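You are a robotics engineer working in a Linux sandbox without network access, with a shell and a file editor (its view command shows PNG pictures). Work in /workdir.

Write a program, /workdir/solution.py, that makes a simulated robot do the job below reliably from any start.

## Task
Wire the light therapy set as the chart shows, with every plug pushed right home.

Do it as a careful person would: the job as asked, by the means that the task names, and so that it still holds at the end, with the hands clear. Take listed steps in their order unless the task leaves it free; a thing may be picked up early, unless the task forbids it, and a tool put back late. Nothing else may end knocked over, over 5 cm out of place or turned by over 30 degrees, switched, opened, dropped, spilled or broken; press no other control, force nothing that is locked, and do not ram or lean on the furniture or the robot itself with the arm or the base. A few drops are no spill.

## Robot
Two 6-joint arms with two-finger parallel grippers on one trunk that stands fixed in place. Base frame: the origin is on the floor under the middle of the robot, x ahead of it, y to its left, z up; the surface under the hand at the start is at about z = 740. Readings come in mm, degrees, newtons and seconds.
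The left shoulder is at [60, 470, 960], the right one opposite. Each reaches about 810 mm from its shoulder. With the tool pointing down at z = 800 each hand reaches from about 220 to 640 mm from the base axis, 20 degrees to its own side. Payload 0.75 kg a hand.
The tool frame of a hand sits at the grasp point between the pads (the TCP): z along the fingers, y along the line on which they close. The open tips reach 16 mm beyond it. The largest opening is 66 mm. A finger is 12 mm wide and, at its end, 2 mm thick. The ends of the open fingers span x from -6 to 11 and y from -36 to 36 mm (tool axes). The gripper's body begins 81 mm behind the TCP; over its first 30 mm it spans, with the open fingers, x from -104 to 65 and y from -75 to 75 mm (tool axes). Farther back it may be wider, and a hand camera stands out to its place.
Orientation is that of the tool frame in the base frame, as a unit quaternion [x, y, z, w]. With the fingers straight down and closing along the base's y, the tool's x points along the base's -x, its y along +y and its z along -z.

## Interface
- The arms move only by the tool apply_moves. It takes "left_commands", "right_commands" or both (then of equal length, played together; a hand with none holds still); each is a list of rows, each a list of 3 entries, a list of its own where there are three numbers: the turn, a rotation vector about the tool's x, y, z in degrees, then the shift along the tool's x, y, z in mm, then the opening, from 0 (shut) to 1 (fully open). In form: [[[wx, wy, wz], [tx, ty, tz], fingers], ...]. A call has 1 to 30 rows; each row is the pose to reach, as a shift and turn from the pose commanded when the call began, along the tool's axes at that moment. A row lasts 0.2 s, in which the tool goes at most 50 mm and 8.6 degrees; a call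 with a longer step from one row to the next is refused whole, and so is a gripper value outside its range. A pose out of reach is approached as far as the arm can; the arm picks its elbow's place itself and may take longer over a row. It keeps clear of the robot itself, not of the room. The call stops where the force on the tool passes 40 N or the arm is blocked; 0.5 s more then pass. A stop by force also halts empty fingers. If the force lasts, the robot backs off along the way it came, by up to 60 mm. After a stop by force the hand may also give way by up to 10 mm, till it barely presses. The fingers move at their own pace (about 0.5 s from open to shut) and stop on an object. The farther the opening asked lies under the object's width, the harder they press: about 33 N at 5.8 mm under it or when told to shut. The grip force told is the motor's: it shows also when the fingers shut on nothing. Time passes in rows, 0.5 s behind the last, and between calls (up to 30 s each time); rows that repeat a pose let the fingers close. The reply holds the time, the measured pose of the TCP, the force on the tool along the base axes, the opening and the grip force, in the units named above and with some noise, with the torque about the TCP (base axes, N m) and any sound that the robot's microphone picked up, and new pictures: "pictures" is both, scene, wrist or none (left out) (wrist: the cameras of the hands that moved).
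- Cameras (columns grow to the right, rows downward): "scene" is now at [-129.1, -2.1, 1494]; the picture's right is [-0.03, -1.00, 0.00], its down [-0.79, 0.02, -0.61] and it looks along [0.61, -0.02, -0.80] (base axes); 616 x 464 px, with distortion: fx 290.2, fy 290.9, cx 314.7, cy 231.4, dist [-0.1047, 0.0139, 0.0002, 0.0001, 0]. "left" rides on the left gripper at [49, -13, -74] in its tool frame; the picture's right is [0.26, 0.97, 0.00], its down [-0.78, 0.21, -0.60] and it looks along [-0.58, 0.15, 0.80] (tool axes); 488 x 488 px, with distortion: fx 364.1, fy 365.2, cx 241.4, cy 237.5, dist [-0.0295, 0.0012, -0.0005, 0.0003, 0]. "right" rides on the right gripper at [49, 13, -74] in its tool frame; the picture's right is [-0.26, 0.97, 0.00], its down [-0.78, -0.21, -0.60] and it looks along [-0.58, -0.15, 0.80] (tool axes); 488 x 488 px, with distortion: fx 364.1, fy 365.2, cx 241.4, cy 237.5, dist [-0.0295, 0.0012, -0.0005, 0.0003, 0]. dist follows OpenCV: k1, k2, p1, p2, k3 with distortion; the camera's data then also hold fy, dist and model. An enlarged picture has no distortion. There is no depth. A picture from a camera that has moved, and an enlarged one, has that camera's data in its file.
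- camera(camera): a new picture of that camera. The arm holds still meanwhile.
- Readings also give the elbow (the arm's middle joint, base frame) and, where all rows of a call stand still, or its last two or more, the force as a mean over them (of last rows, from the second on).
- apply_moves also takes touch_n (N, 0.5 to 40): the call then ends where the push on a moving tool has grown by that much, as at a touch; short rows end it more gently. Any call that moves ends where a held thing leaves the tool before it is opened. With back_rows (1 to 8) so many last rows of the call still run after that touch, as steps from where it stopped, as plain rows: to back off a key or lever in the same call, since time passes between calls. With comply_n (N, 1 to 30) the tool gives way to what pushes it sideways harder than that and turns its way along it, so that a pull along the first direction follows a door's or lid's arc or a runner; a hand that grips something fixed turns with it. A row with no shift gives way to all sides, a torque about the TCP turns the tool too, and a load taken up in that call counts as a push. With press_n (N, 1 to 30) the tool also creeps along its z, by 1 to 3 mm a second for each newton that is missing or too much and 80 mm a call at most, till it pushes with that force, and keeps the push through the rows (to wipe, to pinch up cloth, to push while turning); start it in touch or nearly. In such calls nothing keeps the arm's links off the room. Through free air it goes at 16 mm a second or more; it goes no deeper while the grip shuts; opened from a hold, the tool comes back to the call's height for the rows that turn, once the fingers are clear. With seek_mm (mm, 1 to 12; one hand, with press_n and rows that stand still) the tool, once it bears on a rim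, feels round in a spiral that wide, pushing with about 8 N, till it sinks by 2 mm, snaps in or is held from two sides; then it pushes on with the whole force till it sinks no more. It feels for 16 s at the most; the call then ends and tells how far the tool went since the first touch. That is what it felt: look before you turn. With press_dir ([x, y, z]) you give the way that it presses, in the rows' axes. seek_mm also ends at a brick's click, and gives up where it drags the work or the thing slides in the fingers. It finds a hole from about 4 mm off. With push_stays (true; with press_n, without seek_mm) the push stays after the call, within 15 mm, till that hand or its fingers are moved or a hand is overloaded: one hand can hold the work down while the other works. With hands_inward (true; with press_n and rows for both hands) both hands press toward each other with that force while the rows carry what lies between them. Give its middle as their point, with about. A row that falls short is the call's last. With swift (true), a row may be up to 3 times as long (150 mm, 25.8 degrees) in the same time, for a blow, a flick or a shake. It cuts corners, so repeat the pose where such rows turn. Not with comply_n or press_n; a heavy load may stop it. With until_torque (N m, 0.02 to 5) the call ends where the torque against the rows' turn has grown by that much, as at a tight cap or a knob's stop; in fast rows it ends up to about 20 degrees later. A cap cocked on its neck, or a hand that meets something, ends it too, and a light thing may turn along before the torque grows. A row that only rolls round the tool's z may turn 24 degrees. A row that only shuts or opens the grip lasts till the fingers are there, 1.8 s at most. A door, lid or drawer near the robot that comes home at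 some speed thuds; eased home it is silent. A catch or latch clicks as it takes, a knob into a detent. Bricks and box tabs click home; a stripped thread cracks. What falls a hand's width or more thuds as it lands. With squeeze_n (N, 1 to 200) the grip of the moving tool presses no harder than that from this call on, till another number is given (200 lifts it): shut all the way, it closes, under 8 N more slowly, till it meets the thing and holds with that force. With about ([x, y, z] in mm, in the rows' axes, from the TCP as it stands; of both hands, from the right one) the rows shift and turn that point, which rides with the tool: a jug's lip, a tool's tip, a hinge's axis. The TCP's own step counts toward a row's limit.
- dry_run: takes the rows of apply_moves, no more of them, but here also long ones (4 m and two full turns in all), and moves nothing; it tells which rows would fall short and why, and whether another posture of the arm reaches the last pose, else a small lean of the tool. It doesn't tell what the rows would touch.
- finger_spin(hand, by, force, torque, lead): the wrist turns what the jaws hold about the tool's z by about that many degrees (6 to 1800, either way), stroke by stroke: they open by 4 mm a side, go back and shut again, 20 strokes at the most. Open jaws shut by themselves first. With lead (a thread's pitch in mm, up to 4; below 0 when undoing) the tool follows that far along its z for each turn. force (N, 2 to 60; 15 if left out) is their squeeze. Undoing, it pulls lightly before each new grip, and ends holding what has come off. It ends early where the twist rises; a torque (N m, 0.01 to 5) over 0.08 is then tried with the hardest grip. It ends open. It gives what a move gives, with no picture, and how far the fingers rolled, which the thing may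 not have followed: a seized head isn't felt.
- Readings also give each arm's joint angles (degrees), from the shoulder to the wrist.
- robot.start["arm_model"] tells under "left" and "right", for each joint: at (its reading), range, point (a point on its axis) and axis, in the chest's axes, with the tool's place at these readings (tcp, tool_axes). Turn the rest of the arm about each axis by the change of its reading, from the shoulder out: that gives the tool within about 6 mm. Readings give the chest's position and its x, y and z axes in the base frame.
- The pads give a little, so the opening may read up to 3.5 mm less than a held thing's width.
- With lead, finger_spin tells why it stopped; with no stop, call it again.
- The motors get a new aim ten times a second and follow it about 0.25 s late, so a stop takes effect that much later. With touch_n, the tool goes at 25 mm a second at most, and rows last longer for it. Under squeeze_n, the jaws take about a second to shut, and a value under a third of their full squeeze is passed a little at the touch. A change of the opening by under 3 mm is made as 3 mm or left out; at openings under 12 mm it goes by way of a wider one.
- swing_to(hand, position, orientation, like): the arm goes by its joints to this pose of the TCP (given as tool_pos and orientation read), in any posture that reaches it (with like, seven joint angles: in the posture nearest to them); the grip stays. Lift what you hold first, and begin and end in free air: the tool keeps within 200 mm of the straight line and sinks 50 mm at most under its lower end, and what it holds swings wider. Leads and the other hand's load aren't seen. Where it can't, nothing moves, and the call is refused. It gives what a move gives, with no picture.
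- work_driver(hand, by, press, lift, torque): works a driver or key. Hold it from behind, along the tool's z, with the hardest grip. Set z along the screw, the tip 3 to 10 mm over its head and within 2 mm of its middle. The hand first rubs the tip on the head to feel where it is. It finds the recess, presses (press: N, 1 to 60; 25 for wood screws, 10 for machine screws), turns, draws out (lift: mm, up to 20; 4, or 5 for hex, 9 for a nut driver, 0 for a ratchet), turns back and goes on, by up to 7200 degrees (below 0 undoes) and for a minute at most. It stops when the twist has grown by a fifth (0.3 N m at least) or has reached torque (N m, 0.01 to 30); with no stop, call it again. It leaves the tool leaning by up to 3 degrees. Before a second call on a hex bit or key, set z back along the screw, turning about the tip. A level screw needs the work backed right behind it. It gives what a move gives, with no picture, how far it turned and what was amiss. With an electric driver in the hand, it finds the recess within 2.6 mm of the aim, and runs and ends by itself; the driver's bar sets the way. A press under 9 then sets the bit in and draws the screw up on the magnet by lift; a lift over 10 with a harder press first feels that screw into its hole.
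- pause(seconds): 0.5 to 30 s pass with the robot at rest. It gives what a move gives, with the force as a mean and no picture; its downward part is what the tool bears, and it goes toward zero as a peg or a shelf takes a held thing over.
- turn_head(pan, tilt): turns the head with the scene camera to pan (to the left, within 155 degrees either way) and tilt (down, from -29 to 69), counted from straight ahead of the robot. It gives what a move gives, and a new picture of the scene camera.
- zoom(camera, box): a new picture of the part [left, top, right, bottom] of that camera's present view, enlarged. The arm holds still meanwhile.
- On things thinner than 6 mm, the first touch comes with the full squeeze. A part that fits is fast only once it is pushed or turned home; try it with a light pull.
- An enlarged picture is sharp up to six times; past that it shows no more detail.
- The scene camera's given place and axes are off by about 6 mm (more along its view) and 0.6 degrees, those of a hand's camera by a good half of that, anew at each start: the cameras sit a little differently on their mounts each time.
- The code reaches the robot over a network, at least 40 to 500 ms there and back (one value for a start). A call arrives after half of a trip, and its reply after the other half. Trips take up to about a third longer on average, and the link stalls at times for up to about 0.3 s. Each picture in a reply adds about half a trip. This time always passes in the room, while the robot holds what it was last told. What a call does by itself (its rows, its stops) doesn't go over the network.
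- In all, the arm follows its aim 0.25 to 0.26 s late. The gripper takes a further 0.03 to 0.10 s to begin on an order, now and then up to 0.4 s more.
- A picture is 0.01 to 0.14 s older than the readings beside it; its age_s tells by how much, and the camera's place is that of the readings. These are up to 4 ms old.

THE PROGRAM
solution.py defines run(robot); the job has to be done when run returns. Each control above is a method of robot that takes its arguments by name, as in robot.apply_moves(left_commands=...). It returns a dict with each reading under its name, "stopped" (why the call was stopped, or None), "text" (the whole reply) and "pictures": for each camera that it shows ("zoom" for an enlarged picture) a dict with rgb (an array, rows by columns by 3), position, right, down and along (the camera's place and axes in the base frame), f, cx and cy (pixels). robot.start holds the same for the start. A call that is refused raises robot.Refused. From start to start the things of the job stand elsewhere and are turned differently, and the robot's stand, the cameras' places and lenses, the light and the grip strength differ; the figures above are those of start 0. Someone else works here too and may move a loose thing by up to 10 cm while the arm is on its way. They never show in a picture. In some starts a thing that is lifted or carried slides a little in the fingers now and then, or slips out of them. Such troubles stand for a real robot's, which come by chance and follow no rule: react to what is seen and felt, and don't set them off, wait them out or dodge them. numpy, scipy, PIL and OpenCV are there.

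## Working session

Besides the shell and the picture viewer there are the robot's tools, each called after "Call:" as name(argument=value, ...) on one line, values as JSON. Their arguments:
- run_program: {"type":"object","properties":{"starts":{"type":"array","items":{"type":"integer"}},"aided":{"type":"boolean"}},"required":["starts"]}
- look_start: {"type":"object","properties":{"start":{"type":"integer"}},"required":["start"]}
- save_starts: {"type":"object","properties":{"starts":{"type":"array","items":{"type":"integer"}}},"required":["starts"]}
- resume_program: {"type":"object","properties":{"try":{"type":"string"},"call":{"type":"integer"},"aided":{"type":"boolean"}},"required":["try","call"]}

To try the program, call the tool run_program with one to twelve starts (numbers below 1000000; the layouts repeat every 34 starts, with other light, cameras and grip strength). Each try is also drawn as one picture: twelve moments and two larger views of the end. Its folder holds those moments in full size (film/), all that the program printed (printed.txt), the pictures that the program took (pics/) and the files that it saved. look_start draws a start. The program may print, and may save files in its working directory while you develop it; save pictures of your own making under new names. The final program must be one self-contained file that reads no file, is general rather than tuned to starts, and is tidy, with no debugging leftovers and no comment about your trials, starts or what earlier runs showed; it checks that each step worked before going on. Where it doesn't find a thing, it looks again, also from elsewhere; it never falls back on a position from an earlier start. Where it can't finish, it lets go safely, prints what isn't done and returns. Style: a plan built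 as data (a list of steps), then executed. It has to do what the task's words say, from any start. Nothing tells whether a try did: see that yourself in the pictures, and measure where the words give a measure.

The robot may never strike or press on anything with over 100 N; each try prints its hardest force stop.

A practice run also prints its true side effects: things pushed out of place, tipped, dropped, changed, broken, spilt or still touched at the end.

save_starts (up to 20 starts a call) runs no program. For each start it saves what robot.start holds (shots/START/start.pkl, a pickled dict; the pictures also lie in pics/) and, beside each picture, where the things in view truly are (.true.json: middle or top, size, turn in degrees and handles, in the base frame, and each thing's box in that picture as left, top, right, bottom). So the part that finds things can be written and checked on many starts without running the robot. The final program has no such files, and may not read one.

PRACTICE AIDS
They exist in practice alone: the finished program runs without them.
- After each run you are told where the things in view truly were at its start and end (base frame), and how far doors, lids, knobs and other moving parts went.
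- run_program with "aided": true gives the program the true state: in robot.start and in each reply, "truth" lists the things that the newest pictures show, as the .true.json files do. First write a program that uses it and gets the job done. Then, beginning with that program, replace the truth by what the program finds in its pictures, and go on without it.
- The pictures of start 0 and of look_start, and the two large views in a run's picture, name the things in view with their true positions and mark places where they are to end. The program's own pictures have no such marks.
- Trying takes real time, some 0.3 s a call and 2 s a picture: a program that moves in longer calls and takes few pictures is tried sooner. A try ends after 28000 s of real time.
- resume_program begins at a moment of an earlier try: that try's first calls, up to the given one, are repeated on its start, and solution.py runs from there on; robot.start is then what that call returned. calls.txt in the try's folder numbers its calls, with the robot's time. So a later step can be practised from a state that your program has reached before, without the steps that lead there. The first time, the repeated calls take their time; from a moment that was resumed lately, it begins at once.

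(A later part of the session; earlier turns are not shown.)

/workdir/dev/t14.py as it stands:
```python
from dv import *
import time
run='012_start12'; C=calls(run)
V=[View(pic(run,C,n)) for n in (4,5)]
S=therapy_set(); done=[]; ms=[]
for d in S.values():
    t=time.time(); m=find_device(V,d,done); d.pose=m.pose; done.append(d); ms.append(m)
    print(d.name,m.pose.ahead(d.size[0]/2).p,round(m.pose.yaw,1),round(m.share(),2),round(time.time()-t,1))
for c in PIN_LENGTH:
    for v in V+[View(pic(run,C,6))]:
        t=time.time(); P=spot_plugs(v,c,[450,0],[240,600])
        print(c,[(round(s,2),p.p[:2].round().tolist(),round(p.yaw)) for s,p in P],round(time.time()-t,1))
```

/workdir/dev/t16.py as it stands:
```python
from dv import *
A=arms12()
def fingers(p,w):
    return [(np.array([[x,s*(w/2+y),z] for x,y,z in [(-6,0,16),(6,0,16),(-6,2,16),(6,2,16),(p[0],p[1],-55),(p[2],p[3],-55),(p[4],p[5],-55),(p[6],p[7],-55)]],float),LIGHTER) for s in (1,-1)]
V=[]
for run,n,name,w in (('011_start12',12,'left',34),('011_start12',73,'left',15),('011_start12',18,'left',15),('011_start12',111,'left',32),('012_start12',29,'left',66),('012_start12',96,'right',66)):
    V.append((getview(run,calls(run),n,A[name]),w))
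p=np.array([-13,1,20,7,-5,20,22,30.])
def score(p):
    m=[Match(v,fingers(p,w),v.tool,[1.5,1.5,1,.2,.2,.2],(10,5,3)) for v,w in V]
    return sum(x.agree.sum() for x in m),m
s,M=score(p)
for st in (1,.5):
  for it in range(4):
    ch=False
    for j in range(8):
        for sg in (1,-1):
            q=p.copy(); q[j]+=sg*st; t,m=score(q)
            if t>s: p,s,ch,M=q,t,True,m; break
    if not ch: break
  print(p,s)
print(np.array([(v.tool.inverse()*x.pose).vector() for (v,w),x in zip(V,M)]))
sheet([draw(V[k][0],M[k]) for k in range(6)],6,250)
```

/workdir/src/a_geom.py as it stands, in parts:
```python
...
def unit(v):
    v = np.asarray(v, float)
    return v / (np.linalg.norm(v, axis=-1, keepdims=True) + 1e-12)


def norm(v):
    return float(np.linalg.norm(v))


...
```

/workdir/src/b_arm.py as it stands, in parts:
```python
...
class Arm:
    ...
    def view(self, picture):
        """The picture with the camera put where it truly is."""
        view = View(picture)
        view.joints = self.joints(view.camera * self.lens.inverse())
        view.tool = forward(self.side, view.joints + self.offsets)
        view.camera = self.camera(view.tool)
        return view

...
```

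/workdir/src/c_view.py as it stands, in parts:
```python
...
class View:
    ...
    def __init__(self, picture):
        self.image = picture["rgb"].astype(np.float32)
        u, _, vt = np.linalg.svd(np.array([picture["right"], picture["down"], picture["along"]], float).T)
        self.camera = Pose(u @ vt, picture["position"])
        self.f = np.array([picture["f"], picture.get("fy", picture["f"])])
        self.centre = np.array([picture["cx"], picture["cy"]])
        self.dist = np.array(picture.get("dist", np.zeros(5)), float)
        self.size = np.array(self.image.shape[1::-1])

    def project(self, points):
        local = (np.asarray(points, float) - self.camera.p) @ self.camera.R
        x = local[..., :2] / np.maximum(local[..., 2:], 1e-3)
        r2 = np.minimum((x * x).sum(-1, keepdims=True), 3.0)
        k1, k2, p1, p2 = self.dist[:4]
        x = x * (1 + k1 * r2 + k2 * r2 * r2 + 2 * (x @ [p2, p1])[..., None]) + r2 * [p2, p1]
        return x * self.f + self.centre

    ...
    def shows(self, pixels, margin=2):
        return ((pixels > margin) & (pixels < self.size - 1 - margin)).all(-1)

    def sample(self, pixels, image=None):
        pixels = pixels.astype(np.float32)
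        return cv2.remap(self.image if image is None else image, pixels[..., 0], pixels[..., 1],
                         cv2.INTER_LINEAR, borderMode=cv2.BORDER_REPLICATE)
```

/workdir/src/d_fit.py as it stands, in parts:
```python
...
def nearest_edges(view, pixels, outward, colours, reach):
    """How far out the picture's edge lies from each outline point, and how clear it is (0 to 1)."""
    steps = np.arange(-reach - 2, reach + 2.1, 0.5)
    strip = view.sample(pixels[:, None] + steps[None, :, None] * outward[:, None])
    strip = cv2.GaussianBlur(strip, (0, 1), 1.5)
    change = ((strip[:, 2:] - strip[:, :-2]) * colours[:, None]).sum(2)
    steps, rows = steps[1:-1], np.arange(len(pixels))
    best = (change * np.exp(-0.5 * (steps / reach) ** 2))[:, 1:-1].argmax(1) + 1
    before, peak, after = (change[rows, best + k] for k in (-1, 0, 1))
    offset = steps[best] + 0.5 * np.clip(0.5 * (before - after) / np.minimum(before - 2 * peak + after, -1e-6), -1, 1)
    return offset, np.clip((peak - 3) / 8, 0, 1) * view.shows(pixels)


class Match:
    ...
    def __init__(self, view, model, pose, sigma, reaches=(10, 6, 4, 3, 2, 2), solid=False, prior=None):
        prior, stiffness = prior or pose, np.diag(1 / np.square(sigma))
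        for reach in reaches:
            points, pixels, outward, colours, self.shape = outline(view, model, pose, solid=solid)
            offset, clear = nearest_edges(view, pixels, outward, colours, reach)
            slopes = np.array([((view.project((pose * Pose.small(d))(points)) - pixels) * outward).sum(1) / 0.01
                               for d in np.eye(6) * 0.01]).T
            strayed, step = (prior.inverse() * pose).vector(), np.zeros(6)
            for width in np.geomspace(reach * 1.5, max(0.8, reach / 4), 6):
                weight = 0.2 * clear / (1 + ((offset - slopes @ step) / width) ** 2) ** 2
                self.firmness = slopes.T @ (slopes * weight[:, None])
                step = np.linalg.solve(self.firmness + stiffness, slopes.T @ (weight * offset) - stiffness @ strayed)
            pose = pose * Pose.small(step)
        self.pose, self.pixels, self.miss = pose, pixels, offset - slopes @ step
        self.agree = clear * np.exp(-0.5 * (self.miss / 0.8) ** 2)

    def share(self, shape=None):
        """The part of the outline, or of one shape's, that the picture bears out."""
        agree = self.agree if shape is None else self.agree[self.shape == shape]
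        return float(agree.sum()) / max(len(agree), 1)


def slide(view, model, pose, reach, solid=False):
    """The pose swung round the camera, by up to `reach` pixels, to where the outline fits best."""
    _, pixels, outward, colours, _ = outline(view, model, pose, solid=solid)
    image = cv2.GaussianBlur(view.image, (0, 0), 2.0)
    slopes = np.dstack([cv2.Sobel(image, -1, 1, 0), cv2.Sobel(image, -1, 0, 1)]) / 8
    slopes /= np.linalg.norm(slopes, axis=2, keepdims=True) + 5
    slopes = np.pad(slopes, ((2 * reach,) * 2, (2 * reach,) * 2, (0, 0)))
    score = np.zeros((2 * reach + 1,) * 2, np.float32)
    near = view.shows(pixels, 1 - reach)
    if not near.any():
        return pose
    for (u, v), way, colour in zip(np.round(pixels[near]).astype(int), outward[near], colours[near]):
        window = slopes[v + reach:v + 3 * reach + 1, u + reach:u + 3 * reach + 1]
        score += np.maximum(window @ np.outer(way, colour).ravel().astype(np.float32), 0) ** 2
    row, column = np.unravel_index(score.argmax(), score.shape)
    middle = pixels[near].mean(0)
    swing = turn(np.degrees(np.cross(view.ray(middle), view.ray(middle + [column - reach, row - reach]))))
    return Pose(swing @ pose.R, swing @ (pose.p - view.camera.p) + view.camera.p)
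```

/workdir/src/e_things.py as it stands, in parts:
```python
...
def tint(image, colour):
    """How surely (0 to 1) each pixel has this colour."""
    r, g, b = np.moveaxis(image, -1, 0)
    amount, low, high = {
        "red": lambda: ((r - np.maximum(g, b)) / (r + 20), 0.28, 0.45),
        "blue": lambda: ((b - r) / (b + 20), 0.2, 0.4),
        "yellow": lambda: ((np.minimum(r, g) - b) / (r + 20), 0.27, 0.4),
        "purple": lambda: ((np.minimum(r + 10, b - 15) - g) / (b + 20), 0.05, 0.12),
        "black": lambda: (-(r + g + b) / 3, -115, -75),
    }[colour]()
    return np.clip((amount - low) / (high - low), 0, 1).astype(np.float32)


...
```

View /workdir/dev/m.png

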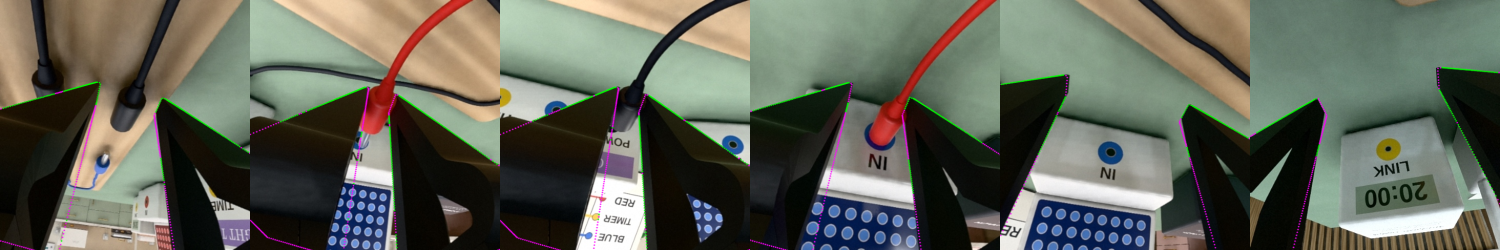

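```bash
cd /workdir/dev && cat >> t16.py <<'E'
v,w=V[1]; T=M[1].pose
for x in (5,10,15,20):
    for e in (4,6,8,10,12,14):
        u=v.project(T([x,-(w/2+e),-55])); a=np.array([232,170.]); d=unit(np.array([150,488.])-a); print((x,e,round(float((u-a)@[d[1],-d[0]]))),end=' ')
    print()
E
sed -i 's/^p=np.array.*/p=np.array([-13,1,12,10,-5,20,22,30.])/' t16.py && python3 t16.py
```

```text
[-13.   1.  12.  10.  -6.  20.  22.  30.] 1066.8661396678604
[-14.    1.   12.   10.   -5.   21.   21.5  30.5] 1096.2072794729727
[[ 1.68  1.03 -0.34 -0.18 -0.01  0.12]
 [ 1.11  1.26  0.03 -0.26 -0.09  0.09]
 [ 1.14  1.23 -0.04 -0.24 -0.07  0.07]
 [ 1.5   0.9  -0.09 -0.1  -0.   -0.01]
 [ 2.12  0.27 -1.84 -0.09  0.01 -0.22]
 [ 1.07  2.46 -0.92  0.22  0.06 -0.28]]
(5, 4, 18) (5, 6, 1) (5, 8, -16) (5, 10, -34) (5, 12, -52) (5, 14, -70) 
(10, 4, 20) (10, 6, 2) (10, 8, -17) (10, 10, -36) (10, 12, -55) (10, 14, -75) 
(15, 4, 22) (15, 6, 2) (15, 8, -18) (15, 10, -39) (15, 12, -60) (15, 14, -81) 
(20, 4, 25) (20, 6, 3) (20, 8, -19) (20, 10, -41) (20, 12, -64) (20, 14, -88) 
```

View /workdir/dev/m.png

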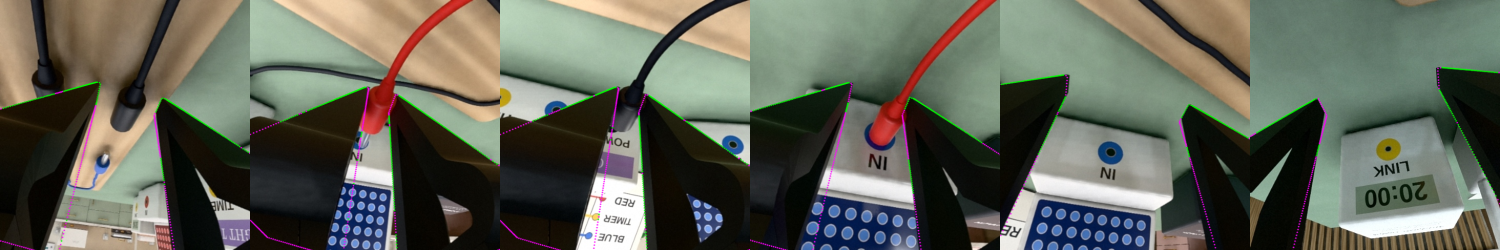

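```bash
cd /workdir/dev && sed -i 's/^p=np.array.*/p=np.array([-17,6,20,6,-8,22,22,30.])/' t16.py && python3 t16.py | head -8; cd .. && python3 - <<'E'
s=open('src/c_view.py').read()
s=s.replace('''        self.size = np.array(self.image.shape[1::-1])
''','''        self.size = np.array(self.image.shape[1::-1])
        self.hidden = np.zeros(self.image.shape[:2], np.uint8)
''')
s=s.replace('''    def sample(self''','''    def hide(self, points, margin=2):
        """Mark what a convex body covers."""
        hull = cv2.convexHull(np.clip(self.project(points), -1e4, 1e4).astype(np.int32))
        cv2.fillConvexPoly(self.hidden, hull, 1)
        cv2.polylines(self.hidden, [hull], True, 1, 2 * margin + 1)

    def open_at(self, pixels):
        u, v = np.moveaxis(np.clip(np.round(pixels), 0, self.size - 1).astype(int), -1, 0)
        return self.shows(pixels) & (self.hidden[v, u] == 0)

    def box_round(self, points, least):
        """A box of the picture's own shape, at least so many pixels wide, that holds these points."""
        pixels = self.project(points)
        low, high = pixels.min(0), pixels.max(0)
        half = self.size / 2 * min(1.0, max(least / self.size[0], *((high - low) / self.size)))
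        middle = np.clip((low + high) / 2, half, self.size - half)
        return np.round(np.r_[middle - half, middle + half]).astype(int).tolist()

    def sample(self''')
open('src/c_view.py','w').write(s)
s=open('src/d_fit.py').read()
s=s.replace("np.clip((peak - 3) / 8, 0, 1) * view.shows(pixels)","np.clip((peak - 3) / 8, 0, 1) * view.open_at(pixels)")
s=s.replace('''        self.agree = clear * np.exp(-0.5 * (self.miss / 0.8) ** 2)

    def share(self, shape=None):
        """The part of the outline, or of one shape's, that the picture bears out."""
        agree = self.agree if shape is None else self.agree[self.shape == shape]
        return float(agree.sum()) / max(len(agree), 1)
''','''        self.agree, self.open = clear * np.exp(-0.5 * (self.miss / 0.8) ** 2), view.open_at(pixels)

    def share(self, shape=None):
        """The part of the outline, or of one shape's, that the picture bears out. What is
        hidden doesn't count, so long as a third is in view."""
        chosen = np.ones(len(self.shape), bool) if shape is None else self.shape == shape
        return float(self.agree[chosen].sum()) / max(self.open[chosen].sum(), chosen.sum() / 3, 1)
''')
s=s.replace("    slopes /= np.linalg.norm(slopes, axis=2, keepdims=True) + 5\n","    slopes *= (view.hidden[..., None] == 0) / (np.linalg.norm(slopes, axis=2, keepdims=True) + 5)\n")
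open('src/d_fit.py','w').write(s)
s=open('src/e_things.py').read()
s=s.replace('''"black": lambda: (-(r + g + b) / 3, -115, -75),''','''"black": lambda: (-(r + g + b) / 3 - 3 * np.maximum(g - b - 4, 0), -135, -100),''')
open('src/e_things.py','w').write(s)
E
cd dev && python3 t14.py | head -8
```

```text
[-21.   6.  23.   6.  -6.  20.  22.  30.] 1117.646393739879
[-23.    6.   23.5   6.5  -6.   19.   21.5  30.5] 1168.2818428919004
[[ 1.73  0.91 -0.51 -0.19  0.    0.05]
 [ 0.76  1.31  0.82 -0.22 -0.1   0.08]
 [ 0.91  1.24  0.48 -0.19 -0.08  0.08]
 [ 1.34  1.07  0.34 -0.17 -0.    0.04]
 [ 1.72  1.14 -0.46 -0.03  0.07  0.09]
 [ 0.8   1.83 -0.04  0.23  0.08 -0.48]]
controller [586.02   5.93 740.  ] 1.1 0.87 1.6
blue panel [549.52 221.64 740.  ] 20.1 0.64 1.5
red panel [ 566.22 -207.7   740.  ] -0.7 0.71 2.1
timer [ 587.53 -329.1   740.  ] 3.9 0.77 1.2
power pack [551.62 381.45 740.  ] 21.0 0.72 0.4
black [(0.94, [414.0, 38.0], -90), (0.93, [374.0, 38.0], -90), (0.75, [513.0, -58.0], -90), (0.73, [515.0, 158.0], -70), (0.73, [512.0, 104.0], 90), (0.72, [418.0, 81.0], 80), (0.72, [445.0, 544.0], -150), (0.7, [483.0, 247.0], 110)] 0.4
black [(0.81, [512.0, 62.0], 90), (0.78, [512.0, -156.0], 90), (0.77, [528.0, -275.0], 170), (0.77, [409.0, -48.0], 100), (0.75, [531.0, -362.0], -90), (0.72, [368.0, -52.0], 100), (0.71, [510.0, -251.0], -90), (0.7, [513.0, -95.0], -90)] 0.3
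black [(0.95, [374.0, 37.0], -90), (0.94, [414.0, 38.0], -90), (0.77, [409.0, -51.0], 100), (0.72, [367.0, -51.0], 100), (0.72, [512.0, -154.0], 90), (0.71, [418.0, 81.0], 80), (0.71, [380.0, 79.0], 70), (0.7, [512.0, 106.0], 90)] 0.4
```

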